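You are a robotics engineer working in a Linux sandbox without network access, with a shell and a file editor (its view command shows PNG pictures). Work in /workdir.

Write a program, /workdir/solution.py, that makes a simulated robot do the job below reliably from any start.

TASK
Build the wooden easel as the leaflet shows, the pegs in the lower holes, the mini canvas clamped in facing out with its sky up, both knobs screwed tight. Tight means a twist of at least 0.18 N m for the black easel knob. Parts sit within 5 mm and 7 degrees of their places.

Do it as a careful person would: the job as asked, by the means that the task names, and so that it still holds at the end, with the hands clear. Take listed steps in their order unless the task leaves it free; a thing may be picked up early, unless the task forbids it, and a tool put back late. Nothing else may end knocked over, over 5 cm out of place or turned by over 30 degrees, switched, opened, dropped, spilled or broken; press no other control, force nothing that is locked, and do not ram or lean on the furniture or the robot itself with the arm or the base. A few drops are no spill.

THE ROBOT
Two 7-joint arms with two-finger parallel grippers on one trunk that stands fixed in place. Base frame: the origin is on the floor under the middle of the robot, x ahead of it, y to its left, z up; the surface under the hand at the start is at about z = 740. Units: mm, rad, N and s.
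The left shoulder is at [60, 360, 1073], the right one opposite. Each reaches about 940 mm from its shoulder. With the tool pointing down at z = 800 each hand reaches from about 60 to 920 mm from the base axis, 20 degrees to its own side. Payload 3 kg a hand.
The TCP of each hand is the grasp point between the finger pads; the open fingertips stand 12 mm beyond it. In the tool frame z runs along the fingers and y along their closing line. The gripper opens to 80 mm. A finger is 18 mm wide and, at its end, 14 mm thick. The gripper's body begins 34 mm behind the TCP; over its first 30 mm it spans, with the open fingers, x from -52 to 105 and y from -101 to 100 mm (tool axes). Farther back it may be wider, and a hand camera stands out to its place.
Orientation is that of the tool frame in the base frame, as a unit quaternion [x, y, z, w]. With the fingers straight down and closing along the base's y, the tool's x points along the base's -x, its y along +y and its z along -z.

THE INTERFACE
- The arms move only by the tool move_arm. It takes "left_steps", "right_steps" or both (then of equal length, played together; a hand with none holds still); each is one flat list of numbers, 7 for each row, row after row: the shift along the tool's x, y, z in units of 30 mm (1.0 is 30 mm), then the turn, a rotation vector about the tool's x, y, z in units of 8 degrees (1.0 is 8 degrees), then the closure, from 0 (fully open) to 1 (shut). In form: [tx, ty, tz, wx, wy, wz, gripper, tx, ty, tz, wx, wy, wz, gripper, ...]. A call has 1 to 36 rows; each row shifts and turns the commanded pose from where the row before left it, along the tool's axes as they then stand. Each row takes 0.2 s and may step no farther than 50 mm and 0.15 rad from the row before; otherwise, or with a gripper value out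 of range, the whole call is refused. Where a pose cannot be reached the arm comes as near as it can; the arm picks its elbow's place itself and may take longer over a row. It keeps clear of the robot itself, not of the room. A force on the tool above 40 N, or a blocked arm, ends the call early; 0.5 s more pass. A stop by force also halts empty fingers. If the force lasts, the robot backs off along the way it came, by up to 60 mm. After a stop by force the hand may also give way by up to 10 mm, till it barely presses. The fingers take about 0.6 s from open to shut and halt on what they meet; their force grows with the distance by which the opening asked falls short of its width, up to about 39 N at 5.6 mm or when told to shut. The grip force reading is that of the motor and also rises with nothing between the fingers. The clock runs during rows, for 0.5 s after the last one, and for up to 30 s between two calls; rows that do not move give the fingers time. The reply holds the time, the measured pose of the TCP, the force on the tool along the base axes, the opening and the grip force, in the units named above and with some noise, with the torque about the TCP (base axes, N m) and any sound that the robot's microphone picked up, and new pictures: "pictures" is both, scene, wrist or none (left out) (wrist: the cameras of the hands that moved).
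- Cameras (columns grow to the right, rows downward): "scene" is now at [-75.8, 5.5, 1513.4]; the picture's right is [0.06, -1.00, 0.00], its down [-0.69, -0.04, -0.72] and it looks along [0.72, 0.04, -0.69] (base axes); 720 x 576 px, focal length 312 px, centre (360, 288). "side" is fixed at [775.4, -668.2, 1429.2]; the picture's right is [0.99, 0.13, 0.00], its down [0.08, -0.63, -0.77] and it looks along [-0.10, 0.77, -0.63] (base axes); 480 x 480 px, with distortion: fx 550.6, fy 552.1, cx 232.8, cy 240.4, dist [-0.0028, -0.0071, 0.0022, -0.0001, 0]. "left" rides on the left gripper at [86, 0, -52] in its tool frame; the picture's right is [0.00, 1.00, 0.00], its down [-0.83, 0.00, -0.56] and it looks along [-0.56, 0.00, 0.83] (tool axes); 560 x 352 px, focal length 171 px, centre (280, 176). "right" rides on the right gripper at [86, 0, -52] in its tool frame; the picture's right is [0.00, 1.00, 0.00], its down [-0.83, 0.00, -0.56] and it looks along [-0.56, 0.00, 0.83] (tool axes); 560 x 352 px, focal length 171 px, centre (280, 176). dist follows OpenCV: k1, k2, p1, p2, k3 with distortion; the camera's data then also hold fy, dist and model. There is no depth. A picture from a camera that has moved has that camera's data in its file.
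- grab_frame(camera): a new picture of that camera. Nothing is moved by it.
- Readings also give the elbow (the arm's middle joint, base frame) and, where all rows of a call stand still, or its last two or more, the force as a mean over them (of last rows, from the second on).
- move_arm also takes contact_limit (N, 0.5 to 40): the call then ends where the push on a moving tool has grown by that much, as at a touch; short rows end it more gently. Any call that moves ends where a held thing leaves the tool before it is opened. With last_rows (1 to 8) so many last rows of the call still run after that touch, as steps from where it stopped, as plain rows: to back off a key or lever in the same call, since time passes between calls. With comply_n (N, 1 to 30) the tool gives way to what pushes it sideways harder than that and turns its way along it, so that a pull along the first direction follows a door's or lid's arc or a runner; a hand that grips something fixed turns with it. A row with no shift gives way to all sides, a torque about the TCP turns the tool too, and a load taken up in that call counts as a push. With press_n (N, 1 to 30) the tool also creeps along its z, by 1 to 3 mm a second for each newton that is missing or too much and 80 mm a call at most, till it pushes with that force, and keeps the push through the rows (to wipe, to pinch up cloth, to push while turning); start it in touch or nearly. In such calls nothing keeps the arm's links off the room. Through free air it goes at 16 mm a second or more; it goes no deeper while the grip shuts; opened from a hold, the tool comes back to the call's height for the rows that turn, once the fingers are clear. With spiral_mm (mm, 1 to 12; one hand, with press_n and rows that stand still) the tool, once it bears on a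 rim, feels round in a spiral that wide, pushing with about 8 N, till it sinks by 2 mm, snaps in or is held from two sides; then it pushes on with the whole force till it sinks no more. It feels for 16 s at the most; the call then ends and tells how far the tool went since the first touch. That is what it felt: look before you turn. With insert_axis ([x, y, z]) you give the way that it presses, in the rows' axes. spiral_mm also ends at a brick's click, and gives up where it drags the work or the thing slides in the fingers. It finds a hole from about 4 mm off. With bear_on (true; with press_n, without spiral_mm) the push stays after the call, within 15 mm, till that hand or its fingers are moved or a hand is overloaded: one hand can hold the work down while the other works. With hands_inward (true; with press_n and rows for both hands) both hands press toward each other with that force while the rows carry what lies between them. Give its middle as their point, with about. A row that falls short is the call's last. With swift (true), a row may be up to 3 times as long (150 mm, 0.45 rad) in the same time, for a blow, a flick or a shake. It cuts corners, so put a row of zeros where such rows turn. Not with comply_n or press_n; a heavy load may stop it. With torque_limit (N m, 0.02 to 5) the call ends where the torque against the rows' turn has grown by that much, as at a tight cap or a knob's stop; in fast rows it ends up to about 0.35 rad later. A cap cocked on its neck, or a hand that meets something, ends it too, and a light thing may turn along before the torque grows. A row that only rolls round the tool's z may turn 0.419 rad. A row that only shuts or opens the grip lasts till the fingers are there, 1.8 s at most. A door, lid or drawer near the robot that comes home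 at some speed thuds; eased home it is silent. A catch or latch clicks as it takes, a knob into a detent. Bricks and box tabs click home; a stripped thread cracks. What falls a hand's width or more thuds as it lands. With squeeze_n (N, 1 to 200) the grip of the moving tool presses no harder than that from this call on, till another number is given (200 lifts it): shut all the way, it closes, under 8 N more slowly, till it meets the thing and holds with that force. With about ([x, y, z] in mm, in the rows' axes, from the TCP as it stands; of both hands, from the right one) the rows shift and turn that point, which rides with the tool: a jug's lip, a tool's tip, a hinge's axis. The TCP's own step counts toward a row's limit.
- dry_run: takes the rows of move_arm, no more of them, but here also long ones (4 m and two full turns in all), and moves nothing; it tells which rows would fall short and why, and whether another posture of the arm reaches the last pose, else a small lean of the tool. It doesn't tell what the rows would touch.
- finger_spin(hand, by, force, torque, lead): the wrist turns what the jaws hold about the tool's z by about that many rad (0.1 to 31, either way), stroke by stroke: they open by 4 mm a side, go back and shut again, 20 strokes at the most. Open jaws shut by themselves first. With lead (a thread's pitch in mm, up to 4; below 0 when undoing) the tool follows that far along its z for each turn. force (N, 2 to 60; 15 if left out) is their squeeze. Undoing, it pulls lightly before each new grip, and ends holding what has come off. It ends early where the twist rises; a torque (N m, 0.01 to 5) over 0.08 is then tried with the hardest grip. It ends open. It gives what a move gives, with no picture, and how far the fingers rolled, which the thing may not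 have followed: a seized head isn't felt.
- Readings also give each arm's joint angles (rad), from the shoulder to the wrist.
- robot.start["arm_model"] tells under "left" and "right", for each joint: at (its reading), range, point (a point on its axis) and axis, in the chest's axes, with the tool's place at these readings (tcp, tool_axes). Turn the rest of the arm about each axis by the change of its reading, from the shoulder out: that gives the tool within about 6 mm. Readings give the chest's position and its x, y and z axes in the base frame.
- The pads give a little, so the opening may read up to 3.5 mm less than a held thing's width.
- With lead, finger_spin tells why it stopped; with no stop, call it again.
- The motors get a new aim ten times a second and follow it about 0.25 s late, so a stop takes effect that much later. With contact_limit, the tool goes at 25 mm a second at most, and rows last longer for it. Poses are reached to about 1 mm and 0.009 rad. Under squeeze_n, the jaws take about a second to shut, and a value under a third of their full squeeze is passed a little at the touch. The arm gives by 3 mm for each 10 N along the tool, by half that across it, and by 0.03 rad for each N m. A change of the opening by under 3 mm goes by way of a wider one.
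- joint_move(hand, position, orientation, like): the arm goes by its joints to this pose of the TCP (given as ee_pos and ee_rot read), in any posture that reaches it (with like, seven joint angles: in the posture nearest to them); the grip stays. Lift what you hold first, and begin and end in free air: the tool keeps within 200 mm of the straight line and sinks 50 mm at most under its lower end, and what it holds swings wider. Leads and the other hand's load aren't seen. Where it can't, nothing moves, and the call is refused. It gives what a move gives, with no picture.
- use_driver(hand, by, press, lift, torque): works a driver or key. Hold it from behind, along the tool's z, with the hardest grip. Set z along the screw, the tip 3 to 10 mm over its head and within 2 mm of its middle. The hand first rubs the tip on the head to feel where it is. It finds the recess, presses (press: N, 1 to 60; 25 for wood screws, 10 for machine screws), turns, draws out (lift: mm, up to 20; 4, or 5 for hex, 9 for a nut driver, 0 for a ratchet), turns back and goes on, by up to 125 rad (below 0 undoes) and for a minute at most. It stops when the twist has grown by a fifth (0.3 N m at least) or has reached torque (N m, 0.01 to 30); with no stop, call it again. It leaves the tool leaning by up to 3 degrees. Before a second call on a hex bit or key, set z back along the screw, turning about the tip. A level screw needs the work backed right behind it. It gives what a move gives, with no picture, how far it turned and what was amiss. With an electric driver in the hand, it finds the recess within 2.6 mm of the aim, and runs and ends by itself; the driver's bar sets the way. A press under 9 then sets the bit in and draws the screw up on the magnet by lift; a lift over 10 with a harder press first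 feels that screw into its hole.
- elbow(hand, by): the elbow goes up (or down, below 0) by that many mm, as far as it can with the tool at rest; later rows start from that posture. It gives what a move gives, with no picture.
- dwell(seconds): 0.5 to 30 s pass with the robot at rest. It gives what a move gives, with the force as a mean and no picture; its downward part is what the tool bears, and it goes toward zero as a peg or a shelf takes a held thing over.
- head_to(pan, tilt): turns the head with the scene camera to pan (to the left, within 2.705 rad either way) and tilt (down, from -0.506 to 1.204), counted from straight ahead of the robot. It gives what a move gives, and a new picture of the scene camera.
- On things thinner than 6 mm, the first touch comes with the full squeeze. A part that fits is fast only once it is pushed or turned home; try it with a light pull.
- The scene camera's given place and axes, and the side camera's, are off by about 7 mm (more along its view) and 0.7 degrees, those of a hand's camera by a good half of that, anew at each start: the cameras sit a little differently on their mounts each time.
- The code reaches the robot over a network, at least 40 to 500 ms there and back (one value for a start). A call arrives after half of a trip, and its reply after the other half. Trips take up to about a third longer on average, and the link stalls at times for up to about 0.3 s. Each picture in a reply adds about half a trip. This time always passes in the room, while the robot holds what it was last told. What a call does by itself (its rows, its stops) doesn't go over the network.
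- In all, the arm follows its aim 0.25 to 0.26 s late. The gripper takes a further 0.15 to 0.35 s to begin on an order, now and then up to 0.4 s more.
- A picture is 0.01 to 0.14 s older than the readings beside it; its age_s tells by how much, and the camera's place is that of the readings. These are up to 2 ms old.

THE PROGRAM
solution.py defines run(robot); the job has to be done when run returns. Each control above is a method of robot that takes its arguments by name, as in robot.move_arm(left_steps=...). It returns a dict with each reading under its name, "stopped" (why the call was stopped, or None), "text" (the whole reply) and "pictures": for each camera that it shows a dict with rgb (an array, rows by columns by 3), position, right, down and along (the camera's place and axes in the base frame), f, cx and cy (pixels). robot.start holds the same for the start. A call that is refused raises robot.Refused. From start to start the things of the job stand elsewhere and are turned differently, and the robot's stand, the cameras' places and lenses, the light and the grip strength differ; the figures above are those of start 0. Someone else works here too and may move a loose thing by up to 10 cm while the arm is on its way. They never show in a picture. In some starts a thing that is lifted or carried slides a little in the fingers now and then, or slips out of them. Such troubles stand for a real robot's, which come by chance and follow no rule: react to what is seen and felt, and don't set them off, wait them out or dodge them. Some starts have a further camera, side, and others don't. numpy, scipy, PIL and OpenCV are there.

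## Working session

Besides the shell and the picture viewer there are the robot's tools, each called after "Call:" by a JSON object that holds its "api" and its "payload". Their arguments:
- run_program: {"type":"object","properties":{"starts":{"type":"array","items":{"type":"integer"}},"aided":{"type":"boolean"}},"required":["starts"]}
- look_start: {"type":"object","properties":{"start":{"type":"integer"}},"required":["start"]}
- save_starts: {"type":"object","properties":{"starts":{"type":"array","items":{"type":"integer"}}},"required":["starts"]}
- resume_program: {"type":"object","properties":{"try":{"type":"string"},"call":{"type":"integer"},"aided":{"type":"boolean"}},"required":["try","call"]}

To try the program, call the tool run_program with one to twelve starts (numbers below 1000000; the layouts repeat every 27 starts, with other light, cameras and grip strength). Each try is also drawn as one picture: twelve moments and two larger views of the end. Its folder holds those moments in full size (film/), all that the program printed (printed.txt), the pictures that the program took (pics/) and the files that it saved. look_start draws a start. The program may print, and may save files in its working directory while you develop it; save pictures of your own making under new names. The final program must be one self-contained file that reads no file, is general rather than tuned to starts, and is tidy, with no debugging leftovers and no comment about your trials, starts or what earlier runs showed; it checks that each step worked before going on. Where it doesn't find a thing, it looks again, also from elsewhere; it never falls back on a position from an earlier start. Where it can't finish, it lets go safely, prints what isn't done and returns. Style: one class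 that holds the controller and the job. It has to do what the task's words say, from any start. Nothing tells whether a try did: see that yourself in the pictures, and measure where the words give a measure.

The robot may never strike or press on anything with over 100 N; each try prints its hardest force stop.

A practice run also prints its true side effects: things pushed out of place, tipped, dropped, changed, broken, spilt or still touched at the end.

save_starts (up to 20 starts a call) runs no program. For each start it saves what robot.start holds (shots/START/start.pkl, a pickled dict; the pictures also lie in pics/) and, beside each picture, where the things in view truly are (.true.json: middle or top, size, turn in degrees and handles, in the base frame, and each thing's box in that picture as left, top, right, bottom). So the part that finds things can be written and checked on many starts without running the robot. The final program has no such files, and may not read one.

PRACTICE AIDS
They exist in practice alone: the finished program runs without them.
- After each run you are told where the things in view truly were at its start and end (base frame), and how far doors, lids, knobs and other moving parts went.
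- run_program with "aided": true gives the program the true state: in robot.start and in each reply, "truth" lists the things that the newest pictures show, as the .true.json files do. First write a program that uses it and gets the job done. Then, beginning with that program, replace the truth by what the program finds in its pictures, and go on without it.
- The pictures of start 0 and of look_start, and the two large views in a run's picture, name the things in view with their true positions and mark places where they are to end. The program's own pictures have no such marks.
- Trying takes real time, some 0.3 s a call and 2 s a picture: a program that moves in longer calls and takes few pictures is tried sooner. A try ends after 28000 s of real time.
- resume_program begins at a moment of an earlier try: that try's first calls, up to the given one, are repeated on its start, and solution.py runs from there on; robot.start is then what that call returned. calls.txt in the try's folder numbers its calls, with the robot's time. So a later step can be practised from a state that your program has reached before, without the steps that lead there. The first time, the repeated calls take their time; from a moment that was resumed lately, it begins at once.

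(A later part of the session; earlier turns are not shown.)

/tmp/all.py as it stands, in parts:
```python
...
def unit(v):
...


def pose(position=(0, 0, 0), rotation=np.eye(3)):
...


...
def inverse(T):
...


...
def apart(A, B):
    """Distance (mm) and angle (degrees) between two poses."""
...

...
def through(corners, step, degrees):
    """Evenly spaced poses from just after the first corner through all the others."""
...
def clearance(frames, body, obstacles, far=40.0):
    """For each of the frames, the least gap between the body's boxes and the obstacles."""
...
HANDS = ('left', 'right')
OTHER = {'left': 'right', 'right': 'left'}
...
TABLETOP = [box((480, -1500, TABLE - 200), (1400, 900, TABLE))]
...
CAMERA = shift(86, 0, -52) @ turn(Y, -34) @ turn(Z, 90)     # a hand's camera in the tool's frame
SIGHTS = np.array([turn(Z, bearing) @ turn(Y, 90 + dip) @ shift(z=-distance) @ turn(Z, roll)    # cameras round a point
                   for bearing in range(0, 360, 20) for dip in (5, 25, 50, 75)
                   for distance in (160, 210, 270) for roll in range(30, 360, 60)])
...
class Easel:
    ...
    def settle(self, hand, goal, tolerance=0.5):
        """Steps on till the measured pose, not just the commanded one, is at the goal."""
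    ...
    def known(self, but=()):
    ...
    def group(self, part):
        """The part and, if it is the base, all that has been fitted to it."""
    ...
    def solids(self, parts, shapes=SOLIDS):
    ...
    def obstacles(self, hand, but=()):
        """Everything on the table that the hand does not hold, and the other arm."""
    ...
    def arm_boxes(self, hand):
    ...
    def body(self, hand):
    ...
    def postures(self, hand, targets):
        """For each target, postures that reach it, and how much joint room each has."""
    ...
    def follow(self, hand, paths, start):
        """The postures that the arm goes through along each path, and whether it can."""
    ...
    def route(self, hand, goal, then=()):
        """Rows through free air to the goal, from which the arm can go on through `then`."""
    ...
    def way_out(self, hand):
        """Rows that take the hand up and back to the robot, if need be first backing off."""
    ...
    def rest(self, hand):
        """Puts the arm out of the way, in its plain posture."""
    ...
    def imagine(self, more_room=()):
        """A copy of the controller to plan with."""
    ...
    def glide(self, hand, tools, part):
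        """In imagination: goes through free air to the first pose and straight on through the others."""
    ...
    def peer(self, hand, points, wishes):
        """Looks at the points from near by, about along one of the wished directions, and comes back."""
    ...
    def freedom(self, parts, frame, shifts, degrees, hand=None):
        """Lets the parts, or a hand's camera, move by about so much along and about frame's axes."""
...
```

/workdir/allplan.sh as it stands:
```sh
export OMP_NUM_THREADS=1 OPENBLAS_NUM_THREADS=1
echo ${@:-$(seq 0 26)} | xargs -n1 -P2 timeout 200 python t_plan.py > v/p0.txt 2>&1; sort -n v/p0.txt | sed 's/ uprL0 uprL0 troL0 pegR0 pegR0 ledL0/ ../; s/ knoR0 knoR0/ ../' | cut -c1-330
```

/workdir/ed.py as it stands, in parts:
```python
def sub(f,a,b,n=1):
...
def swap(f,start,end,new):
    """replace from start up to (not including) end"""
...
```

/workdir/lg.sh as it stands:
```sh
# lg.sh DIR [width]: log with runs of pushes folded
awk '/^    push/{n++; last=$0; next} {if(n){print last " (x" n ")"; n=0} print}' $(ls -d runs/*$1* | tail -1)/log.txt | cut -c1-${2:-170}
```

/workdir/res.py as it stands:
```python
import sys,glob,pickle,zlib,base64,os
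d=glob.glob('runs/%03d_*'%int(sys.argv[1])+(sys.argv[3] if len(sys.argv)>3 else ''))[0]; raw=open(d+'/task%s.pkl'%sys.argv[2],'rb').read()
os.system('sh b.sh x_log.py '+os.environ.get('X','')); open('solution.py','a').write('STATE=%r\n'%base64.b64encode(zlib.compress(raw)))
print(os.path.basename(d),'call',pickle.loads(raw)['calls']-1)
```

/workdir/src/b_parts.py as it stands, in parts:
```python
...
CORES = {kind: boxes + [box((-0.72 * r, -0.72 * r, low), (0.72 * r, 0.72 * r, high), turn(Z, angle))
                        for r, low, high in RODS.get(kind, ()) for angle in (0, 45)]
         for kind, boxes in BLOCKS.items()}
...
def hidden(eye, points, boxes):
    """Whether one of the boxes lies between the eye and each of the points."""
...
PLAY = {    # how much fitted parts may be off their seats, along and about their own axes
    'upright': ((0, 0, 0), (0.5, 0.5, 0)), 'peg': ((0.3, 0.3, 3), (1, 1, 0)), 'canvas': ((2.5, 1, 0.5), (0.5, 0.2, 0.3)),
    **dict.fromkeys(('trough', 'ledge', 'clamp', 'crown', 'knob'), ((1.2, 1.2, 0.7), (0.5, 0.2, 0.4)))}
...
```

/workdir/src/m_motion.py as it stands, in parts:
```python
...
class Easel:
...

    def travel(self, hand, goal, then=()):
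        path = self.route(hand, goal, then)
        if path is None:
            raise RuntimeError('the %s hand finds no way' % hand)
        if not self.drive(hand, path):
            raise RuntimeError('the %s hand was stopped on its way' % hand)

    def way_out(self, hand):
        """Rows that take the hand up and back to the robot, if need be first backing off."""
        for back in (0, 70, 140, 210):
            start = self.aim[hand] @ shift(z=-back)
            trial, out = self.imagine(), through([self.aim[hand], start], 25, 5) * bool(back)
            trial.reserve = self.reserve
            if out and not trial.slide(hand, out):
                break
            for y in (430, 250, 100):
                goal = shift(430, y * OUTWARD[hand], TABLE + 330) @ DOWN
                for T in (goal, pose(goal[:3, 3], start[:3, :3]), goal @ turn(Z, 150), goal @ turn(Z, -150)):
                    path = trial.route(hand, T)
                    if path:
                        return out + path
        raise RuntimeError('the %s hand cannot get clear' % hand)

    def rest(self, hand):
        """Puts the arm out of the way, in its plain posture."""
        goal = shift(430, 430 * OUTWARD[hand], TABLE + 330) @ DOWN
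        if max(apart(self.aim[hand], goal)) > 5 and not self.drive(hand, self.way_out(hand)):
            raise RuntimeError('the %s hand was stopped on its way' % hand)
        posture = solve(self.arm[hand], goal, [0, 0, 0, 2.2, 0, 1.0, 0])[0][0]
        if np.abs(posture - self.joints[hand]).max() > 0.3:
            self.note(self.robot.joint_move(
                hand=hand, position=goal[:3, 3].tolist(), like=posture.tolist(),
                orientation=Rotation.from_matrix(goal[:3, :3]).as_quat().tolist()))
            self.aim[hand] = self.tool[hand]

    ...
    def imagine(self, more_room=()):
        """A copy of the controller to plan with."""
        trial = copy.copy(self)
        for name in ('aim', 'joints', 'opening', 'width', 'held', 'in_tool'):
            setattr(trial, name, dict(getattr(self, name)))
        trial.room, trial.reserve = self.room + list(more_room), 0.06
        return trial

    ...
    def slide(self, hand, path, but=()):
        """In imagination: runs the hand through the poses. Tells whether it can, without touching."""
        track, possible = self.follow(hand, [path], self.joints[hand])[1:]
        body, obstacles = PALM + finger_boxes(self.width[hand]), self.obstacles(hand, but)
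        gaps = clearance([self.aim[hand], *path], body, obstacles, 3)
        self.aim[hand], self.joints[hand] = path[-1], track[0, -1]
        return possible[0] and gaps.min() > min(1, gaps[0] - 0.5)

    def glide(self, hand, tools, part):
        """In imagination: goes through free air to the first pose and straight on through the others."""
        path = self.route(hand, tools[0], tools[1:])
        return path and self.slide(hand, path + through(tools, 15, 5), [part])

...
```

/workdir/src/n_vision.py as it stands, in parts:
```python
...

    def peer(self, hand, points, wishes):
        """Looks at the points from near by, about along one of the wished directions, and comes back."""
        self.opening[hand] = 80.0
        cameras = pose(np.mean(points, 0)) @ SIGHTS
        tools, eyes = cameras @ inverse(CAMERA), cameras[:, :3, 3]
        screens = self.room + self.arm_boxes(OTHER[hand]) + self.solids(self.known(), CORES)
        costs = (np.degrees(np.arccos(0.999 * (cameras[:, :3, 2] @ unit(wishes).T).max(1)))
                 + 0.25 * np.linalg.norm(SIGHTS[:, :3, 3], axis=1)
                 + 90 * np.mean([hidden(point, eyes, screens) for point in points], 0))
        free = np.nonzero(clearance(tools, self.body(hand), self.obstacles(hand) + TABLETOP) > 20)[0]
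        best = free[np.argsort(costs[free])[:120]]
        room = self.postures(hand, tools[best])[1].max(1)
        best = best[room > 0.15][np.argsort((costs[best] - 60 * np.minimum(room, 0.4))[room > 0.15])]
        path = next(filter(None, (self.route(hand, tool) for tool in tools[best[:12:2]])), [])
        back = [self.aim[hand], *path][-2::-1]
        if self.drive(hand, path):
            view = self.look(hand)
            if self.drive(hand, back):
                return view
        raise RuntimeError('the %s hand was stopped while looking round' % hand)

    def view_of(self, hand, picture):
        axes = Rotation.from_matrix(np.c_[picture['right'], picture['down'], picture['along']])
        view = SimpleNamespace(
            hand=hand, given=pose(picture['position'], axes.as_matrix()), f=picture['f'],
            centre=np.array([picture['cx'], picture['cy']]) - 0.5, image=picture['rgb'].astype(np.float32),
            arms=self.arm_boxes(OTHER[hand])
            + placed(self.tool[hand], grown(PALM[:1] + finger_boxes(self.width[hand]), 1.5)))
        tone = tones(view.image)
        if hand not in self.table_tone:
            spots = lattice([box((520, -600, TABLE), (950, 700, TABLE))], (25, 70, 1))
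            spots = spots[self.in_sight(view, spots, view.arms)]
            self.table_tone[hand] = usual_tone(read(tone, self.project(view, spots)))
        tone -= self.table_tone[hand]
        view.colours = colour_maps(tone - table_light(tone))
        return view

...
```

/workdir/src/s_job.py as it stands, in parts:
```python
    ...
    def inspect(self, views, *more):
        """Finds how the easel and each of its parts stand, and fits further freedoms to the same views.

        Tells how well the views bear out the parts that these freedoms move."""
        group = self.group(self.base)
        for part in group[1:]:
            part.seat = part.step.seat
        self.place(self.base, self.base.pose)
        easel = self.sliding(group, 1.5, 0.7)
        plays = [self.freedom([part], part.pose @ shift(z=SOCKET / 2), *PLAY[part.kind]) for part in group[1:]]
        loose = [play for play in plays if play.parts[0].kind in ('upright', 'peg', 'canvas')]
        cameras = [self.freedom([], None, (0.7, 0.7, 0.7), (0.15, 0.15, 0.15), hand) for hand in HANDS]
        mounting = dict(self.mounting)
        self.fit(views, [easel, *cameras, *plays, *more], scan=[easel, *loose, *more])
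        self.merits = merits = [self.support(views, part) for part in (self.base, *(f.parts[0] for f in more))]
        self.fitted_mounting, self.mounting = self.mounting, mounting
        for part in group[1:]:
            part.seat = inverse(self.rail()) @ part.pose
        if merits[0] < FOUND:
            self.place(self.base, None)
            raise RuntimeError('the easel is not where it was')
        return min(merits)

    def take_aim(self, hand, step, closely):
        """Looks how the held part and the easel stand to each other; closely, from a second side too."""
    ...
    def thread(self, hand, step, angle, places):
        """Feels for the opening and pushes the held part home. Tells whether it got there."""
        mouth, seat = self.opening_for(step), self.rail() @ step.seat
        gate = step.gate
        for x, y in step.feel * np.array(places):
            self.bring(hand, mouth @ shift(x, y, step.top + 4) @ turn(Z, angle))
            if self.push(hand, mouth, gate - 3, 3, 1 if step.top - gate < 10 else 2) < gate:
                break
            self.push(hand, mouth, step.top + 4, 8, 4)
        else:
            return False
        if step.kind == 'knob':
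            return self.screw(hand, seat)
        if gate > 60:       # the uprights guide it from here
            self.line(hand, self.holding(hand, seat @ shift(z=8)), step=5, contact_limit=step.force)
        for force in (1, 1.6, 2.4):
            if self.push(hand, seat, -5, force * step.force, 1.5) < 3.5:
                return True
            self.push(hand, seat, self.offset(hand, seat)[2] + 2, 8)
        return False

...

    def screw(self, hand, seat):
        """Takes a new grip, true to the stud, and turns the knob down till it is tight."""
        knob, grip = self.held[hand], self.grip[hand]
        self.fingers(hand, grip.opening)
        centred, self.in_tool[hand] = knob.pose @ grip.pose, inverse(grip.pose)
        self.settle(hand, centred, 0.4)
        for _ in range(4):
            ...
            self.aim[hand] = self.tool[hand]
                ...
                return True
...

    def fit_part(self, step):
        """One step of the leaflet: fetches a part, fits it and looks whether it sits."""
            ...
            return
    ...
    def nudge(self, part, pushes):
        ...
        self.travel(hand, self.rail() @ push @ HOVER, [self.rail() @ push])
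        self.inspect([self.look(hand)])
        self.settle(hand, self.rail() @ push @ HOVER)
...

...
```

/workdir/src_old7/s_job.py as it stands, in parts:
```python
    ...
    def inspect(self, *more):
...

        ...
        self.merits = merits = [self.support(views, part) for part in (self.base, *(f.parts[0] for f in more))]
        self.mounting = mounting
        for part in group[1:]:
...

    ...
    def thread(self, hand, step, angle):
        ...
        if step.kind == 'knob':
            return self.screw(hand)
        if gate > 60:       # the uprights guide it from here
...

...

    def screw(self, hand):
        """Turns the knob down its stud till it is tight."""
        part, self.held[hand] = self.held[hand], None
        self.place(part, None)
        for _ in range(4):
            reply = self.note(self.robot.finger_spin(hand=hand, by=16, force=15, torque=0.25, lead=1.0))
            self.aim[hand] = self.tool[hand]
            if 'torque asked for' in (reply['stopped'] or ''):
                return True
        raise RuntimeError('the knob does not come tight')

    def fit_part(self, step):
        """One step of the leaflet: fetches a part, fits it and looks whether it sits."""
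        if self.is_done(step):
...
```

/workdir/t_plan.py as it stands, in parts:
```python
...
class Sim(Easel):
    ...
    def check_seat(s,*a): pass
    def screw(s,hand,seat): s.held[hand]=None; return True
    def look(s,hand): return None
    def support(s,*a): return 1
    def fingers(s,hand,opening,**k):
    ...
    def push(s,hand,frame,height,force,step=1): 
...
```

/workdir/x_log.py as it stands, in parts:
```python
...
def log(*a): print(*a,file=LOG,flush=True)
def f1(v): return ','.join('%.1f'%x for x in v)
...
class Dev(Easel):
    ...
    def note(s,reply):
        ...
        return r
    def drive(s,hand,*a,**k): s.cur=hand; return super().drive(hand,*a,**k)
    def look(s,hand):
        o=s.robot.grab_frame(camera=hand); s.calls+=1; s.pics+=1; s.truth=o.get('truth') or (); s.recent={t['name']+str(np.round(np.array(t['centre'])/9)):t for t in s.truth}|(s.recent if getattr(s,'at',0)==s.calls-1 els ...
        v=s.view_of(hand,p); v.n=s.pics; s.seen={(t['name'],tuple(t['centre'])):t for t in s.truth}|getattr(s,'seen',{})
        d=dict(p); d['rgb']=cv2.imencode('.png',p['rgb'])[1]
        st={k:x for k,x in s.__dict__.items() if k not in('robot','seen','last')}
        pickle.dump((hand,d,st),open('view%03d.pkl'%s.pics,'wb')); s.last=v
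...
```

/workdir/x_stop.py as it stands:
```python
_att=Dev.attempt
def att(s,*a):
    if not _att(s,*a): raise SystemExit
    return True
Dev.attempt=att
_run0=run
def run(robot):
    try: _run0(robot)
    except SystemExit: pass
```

```bash
cd /workdir; export OMP_NUM_THREADS=1 OPENBLAS_NUM_THREADS=1
python - <<'E'
from ed import *
swap('n_',"    def peer(self","    def view_of",'''    def peer(self, hand, points, wishes):
        """Looks at the points from near by, about along one of the wished directions."""
        self.opening[hand] = 80.0
        cameras = pose(np.mean(points, 0)) @ SIGHTS
        tools, eyes = cameras @ inverse(CAMERA), cameras[:, :3, 3]
        screens = self.room + self.arm_boxes(OTHER[hand]) + self.solids(self.known(), CORES)
        costs = (np.degrees(np.arccos(0.999 * (cameras[:, :3, 2] @ unit(wishes).T).max(1)))
                 + 0.25 * np.linalg.norm(SIGHTS[:, :3, 3], axis=1) + 25 * tools[:, 2, 2]
                 + 90 * np.mean([hidden(point, eyes, screens) for point in points], 0))
        free = np.nonzero(clearance(tools, self.body(hand), self.obstacles(hand) + TABLETOP) > 20)[0]
        best = free[np.argsort(costs[free])[:150]]
        Q, room = self.postures(hand, tools[best])
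        effort = 6 * np.abs(Q - self.joints[hand]).sum(2) - 60 * np.minimum(room, 0.4)
        costs = costs[best] + np.where(room > 0.2, effort, np.inf).min(1)
        for tool in tools[best[np.argsort(costs)[:12:2]]]:
            trial = self.imagine()
            if trial.glide(hand, [tool]) and trial.way_out(hand):
                self.travel(hand, tool)
                break
        view = self.look(hand)
        self.rest(hand)
        return view

''')
sub('m_',"""        raise RuntimeError('the %s hand cannot get clear' % hand)
""","""        return None
""")
sub('m_',"""        if max(apart(self.aim[hand], goal)) > 5 and not self.drive(hand, self.way_out(hand)):
            raise RuntimeError('the %s hand was stopped on its way' % hand)
""","""        if max(apart(self.aim[hand], goal)) > 5:
            self.go(hand, self.way_out(hand))
""")
swap('m_',"    def travel(self","    def way_out",'''    def go(self, hand, path):
        if path is None:
            raise RuntimeError('the %s hand finds no way' % hand)
        if not self.drive(hand, path):
            raise RuntimeError('the %s hand was stopped on its way' % hand)

    def travel(self, hand, goal, then=()):
        self.go(hand, self.route(hand, goal, then))

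''')
sub('n_',"""                        if not self.drive(hand, path):
                            raise RuntimeError('the %s hand was stopped while looking round' % hand)
""","""                        self.go(hand, path)
""")
sub('m_',"def glide(self, hand, tools, part):","def glide(self, hand, tools, *but):")
sub('m_',"through(tools, 15, 5), [part])","through(tools, 15, 5), but)")
sub('m_',"('aim', 'joints', 'opening'","('aim', 'tool', 'joints', 'opening'")
sub('m_',"        self.aim[hand], self.joints[hand] = path[-1], track[0, -1]","        self.aim[hand], self.tool[hand], self.joints[hand] = path[-1], path[-1], track[0, -1]")
sub('s_',"return self.screw(hand, seat)","return self.screw(hand)")
swap('s_',"    def screw(self, hand, seat):","    def fit_part",'''    def screw(self, hand):
        """Takes a new grip, true to the stud, and turns the knob down till it is tight."""
        knob, self.held[hand] = self.held[hand], None
        self.fingers(hand, self.grip[hand].opening)
        self.settle(hand, knob.pose @ self.grip[hand].pose, 0.4)
        for _ in range(5):
            reply = self.note(self.robot.finger_spin(hand=hand, by=16, force=15, torque=0.25, lead=1.0))
            self.aim[hand] = self.tool[hand]
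            if 'torque asked for' in (reply['stopped'] or ''):
                return True
        raise RuntimeError('the knob does not come tight')

''')
sub('t_plan.py',"def screw(s,hand,seat)","def screw(s,hand)")
sub('s_',"""            if self.push(hand, mouth, gate - 3, 3, 1 if step.top - gate < 10 else 2) < gate:
                break
""","""            height = self.push(hand, mouth, gate - 3, 3, 1 if step.top - gate < 10 else 2)
            if height < gate:
                break
            if height > step.top + 4:
                raise RuntimeError('something is in the way of the %s' % step.kind)
""")
sub('x_log.py',"    def drive(s,hand,*a,**k): s.cur=hand; return super().drive(hand,*a,**k)","""    def drive(s,hand,*a,**k): s.cur=hand; return super().drive(hand,*a,**k)
    def go(s,hand,path):
        q=path and s.follow(hand,[path],s.joints[hand])[1][0,-1]
        try: super().go(hand,path)
        finally:
            if path and np.abs(q-s.joints[hand]).max()>0.15: log('   stray c%d n%d'%(s.calls,len(path)),hand,f1(q),f1(s.joints[hand]))""")
E
X=x_stop.py python res.py 31 12 111; sh allplan.sh 3 4
```

```text
031_start111 call 406
3 ok cpu 41 t 665 short 0 room 0.11 uprL0>660,600,180 uprLp0>630,25,89 uprL0>780,539,0 basL0>609,-10,-90 uprL0 uprL0 troL0 pegL0 pegR0 ledL0 canR0 claL0 croLp20>840,306,91 croL0 ..
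4 ok cpu 63 t 690 short 0 room 0.16 uprL25>660,600,180 uprL0>660,540,180 basR20>610,-10,-89 pegR0>720,-240,0 pegR60>570,-380,135 .. canR38 claL0 croLp35>817,253,88 croL0 ..
```

Call:
{"api": "resume_program", "payload": {"try": "031_start111", "call": 406, "aided": true}}

```text
start 111: the program ran to its end; ended at 1315 s after 138 calls; force stops 0; side effects: none; picture: runs/036_start111/film.png
truly, at the start (base frame, mm): easel base middle [778.0, -4.0, 770.0], turned 77.0 degrees; easel upright middle [576.0, -18.0, 748.0], turned 98.0 degrees; ledge peg middle [548.0, -209.0, 764.0], turned 82.0 degrees; easel upright middle [645.0, -15.0, 748.0], turned 89.0 degrees; ledge peg middle [650.0, -184.0, 764.0], turned -1.0 degrees; brush trough middle [585.0, 405.0, 747.0], turned -75.0 degrees; canvas ledge middle [698.0, 289.0, 751.0], turned -88.0 degrees; dark canvas clamp middle [820.0, 254.0, 751.0], turned -82.0 degrees; crown rail middle [892.0, 276.0, 746.0], turned 91.0 degrees; mini canvas middle [737.0, -315.0, 815.0], turned -63.0 degrees; black easel knob middle [615.0, -323.0, 782.0], turned -84.0 degrees; black easel knob middle [620.0, -371.0, 782.0], turned -84.0 degrees; fittings block middle [613.0, -303.0, 760.0], turned -84.0 degrees; slotted canvas block middle [737.0, -315.0, 757.0], turned -63.0 degrees
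truly, at the end (base frame, mm): easel base middle [611.0, -10.0, 770.0], turned -90.0 degrees; easel upright middle [639.0, 50.0, 895.0], turned -91.0 degrees; ledge peg middle [614.0, 51.0, 829.0], turned -91.0 degrees; easel upright middle [640.0, -70.0, 895.0], turned -90.0 degrees; ledge peg middle [615.0, -70.0, 829.0], turned 91.0 degrees; brush trough middle [608.0, -10.0, 806.0], turned -89.0 degrees; canvas ledge middle [622.0, -10.0, 846.0], turned -90.0 degrees; dark canvas clamp middle [644.0, -10.0, 980.0], turned -89.0 degrees; crown rail middle [659.0, -9.0, 1005.0], turned -89.0 degrees; mini canvas middle [626.0, -11.0, 914.0], turned -89.0 degrees; black easel knob middle [661.0, -69.0, 1021.0], turned -103.0 degrees; black easel knob middle [660.0, 50.0, 1021.0], turned 132.0 degrees; fittings block middle [613.0, -303.0, 760.0], turned -84.0 degrees; slotted canvas block middle [737.0, -315.0, 757.0], turned -63.0 degrees; black canvas cradle middle [632.0, -517.0, 748.0], turned -90.0 degrees; black canvas cradle middle [632.0, -587.0, 748.0], turned -90.0 degrees
Trouble: the easel is not where it was
```

```bash
cd /workdir; sh lg.sh 036 | head -60; grep nudge runs/036_start111/moves.txt | grep -v "rest\|settle" | cut -c1-120 | head -20
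```

```text
TAKE c407 t764 knob right firm0 
  confirm v93 m0.71 d0.5,0.0 e-0.7,-0.9,0.0 t0
  held w26.6 f43 -0.8,0.0,-0.2|0.0,-0.2,0.0
  inspect v95 m9.0,6.4 base d1.5,0.1 e-0.5,-0.4,-0.1 y-0.6 t0/0 knob d0.1,-0.0,1.3 e0.4,-0.9,1.5 t10 lean 1.1,-1.3 -0.3,-1.2
    push 0.9,-0.5,15.9>6: 0.9,1.2,7.3 F-0.2,-0.2,-0.2 (x1)
   ! c432 the twist at the wrist rose to the torque asked for []
  inspect v97 m9.0,7.1 base d1.1,0.1 e-0.1,-1.3,-0.1 y-0.7 t0/0 knob d1.0,-0.5,1.0 e0.2,-1.0,1.0 t10 lean 0.6,-1.2 -2.3,0.8
TAKE c438 t981 knob right firm0 
  confirm v98 m0.78 d1.7,0.0 e-0.8,-0.3,0.0 t0
  held w25.1 f43 -0.2,0.0,0.1|0.0,0.1,0.0
  inspect v100 m7.5,5.6 base d1.1,0.0 e0.1,-0.2,-0.1 y-0.6 t0/0 knob d-2.8,0.0,-3.6 e-0.0,-2.0,2.0 t10 lean 0.4,-0.1 -0.7,-0.2
    push 1.2,0.4,16.1>6: 1.4,-0.3,13.9 F0.2,-0.3,0.9 (x8)
  inspect v102 m8.4,7.0 base d0.6,0.1 e0.2,-0.8,-0.1 y-0.6 t0/0 knob d0.4,0.0,-0.2 e-0.2,-1.9,1.3 t10 lean 0.3,-0.5 0.8,0.6
    push 0.3,-0.6,16.0>6: 0.1,-1.4,7.7 F0.7,0.0,0.5 (x1)
   ! c521 the twist at the wrist rose to the torque asked for []
  inspect v104 m8.8,7.2 base d1.3,0.1 e-0.6,-1.8,-0.1 y0.6 t0/0 knob d0.3,-2.6,0.4 e-0.1,-0.8,0.8 t9 lean 0.0,-0.0 0.5,-0.8
  inspect v105 m7.4 base d0.6,0.1 e-0.9,-1.3,-0.1 y0.5 t0/0 lean 0.7,0.8 0.0,-0.0
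  inspect v106 m8.1 base d0.4,0.0 e-0.9,-0.9,-0.1 y0.4 t0/0 lean -0.0,-0.0 -0.9,1.0
  inspect v107 m0.0
TROUBLE c545 the easel is not where it was @ align>nudge>inspect>inspect
532 1282.0 r 624.7,-111.5,908.1 F 0.2,-0.3,-0.3 T -0.1,0.2,0.1 w0.0  align>nudge
533 1283.8 r 624.8,-156.9,908.2 F 0.1,-0.2,1.1 T 0.2,-0.1,0.1 w0.0  align>nudge
540 1300.9 l 623.0,90.7,908.9 F -0.2,-0.3,-0.3 T -0.3,-0.4,0.3 w0.2  align>nudge
541 1302.7 l 621.9,135.1,909.3 F -0.3,0.0,0.1 T -0.5,0.2,0.2 w0.2  align>nudge
```

```bash
cd /workdir; export OMP_NUM_THREADS=1 OPENBLAS_NUM_THREADS=1
python - <<'E'
from ed import *
sub('s_',"self.merits = merits = [self.support(views, part) for part in (self.base, *(f.parts[0] for f in more))]","""self.merits = merits = [max(self.support(views, part) for part in group[:4])]
        merits += [self.support(views, freedom.parts[0]) for freedom in more]""")
sub('s_',"self.fitted_mounting, self.mounting = self.mounting, mounting","self.mounting = mounting")
sub('s_',"self.inspect([self.look(hand)])","self.inspect([self.look(hand) for hand in HANDS])")
E
grep -h -A1 "^survey" runs/031_*/log.txt | grep bas | head -6 | sed 's/ -\?[0-9.]*,-\?[0-9.]*\(\/[0-9.]*\)\?//g'; for r in 030_start81 030_start83 030_start87 030_start89; do echo $r $(ls runs/$r/view*.pkl | wc -l); grep "TROUBLE" runs/$r/log.txt | cut -c1-100 | head -4; done; cat t_vis2.py
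```

```text
   bas 0.72 tro 0.70 led 0.80 cla 0.75 can 0.84 sta 0.77 kno 0.45 kno 0.39z-32 blo 0.44 upr 0.63 upr 0.65 cro 0.77 peg 0.64 peg 0.63
   bas 0.73 tro 0.82 led 0.80 cla 0.81 can 0.82 sta 0.77 kno 0.40 kno 0.40z-32 blo 0.81 upr 0.59 upr 0.58 cro 0.77 peg 0.68 peg 0.64
   bas 0.73 tro 0.78 led 0.81 cla 0.79 can 0.78 sta 0.78 kno 0.41 kno 0.37z-32 blo 0.86 upr 0.62 upr 0.56 cro 0.82 peg 0.64 peg 0.57
   bas 0.65 tro 0.76 led 0.83 cla 0.80 can 0.83 sta 0.75 kno 0.39 kno 0.33z-32 blo 0.79 upr 0.64 upr 0.61 cro 0.76 peg 0.63 peg 0.59
   bas 0.74 tro 0.78 led 0.74 cla 0.78 can 0.80 sta 0.79 kno 0.42 kno 0.39z-32 blo 0.77 upr 0.65 upr 0.68 cro 0.78 peg 0.70 peg 0.59
   bas 0.74 tro 0.77 led 0.82 cla 0.76 can 0.78 sta 0.77 kno 0.39 kno 0.41z-32 blo 0.86 upr 0.61 upr 0.54 cro 0.77 peg 0.69 peg 0.59
030_start81 132
TROUBLE c633 the clamp does not go in @ fit_part
TROUBLE c634 the left hand was stopped on its way @ clear_hands>carry>travel
TROUBLE c635 the left hand was stopped on its way @ clear_hands>carry>travel
TROUBLE c636 the left hand was stopped on its way @ clear_hands>carry>travel
030_start83 128
TROUBLE c61 the peg slipped out of the fingers @ set_base>clear_site><genexpr>>put_aside>relocate>se
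TROUBLE c234 the peg slipped out of the fingers @ fit_part>carry>travel>drive>drive
TROUBLE c287 the peg is not to be seen @ fit_part
TROUBLE c313 no hand gets at the peg @ fit_part>draw_near
030_start87 135
TROUBLE c633 the clamp does not sit in its place @ fit_part>check_seat
TROUBLE c660 the clamp is not to be seen @ fit_part
TROUBLE c687 the clamp is not to be seen @ fit_part
TROUBLE c715 the clamp is not to be seen @ fit_part
030_start89 216
TROUBLE c57 the upright slipped out of the fingers @ set_base>clear_site><genexpr>>put_aside>relocat
TROUBLE c109 the base is not where it was @ set_base>relocate>take>take>confirm>confirm
TROUBLE c189 the upright slipped out of the fingers @ fit_part>carry>travel>drive>drive
TROUBLE c257 the left hand cannot get clear @ fit_part>rest
exec(open('load.py').read())
for r in sys.argv[1:]:
    d=run_dir(r); t=time.time()
    if '027' in d: s,views,T=survey_set(d)
    else:
        n=int(open(d+'/log.txt').readline().split('views')[1].split()[0]); s=fresh(); views,T=replay(s,d,range(1,n+1)); T=world(T)
    s.recognise(views)
    E=[]
    for p in s.parts:
        m=s.support(views,p) if p.pose is not None else 0; e=err(p,T)
        if m<0.5 or e=='NONE' or (e!='?' and ('z' in e or np.hypot(*map(float,e.split('/')[0].split(',')))>3 or (p.kind!='upright' and '/' in e and float(e.split('/')[1])>1.5))): E.append('%s %.2f %s'%(p.kind,m,e))
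    print(r,'%.0fs room%d'%(time.time()-t,len(s.room)),E,flush=True)
    cv2.imwrite('v/map%s.png'%r,draw(s.parts,r,0.26,extra=s.room,outline=s.outline)); pickle.dump((s.room,s.outline),open('v/room%s.pkl'%r,'wb'))
```

```bash
cd /workdir && ls && wc -l src/*.py && cat b.sh
```

```text
allplan.sh
b.sh
dev.py
e1.py
e10.py
e11.py
e12.py
e13.py
e14.py
e2.py
e3.py
e4.py
e5.py
e6.py
e7.py
e8.py
e9.py
e_common.py
ed.py
ex1.py
fake.py
fit1.py
geo.py
kin.py
lg.sh
lib0.py
load.py
mont.py
ortho.py
pics
plotlay.py
res.py
runs
shots
solution.py
src
src_old4
src_old6
src_old7
start0
t_a.py
t_can.py
t_ch.py
t_col.py
t_conf.py
t_dbg.py
t_ev.py
t_ev2.py
t_fake.py
t_kin.py
t_knob.py
t_lay.py
t_link.py
t_peg.py
t_plan.py
t_raw.py
t_st.py
t_stuck.py
t_tab.py
t_track.py
t_v2.py
t_view.py
t_vis.py
t_vis2.py
t_x.py
t_zoom.py
truth.py
v
x_aim.py
x_log.py
x_stop.py
x_survey.py
x_wipe.py
  239 src/a_math.py
  225 src/b_parts.py
  148 src/c_looks.py
  330 src/m_motion.py
  351 src/n_vision.py
  506 src/s_job.py
 1799 total
cat src/*.py dev.py "$@" > solution.py
```

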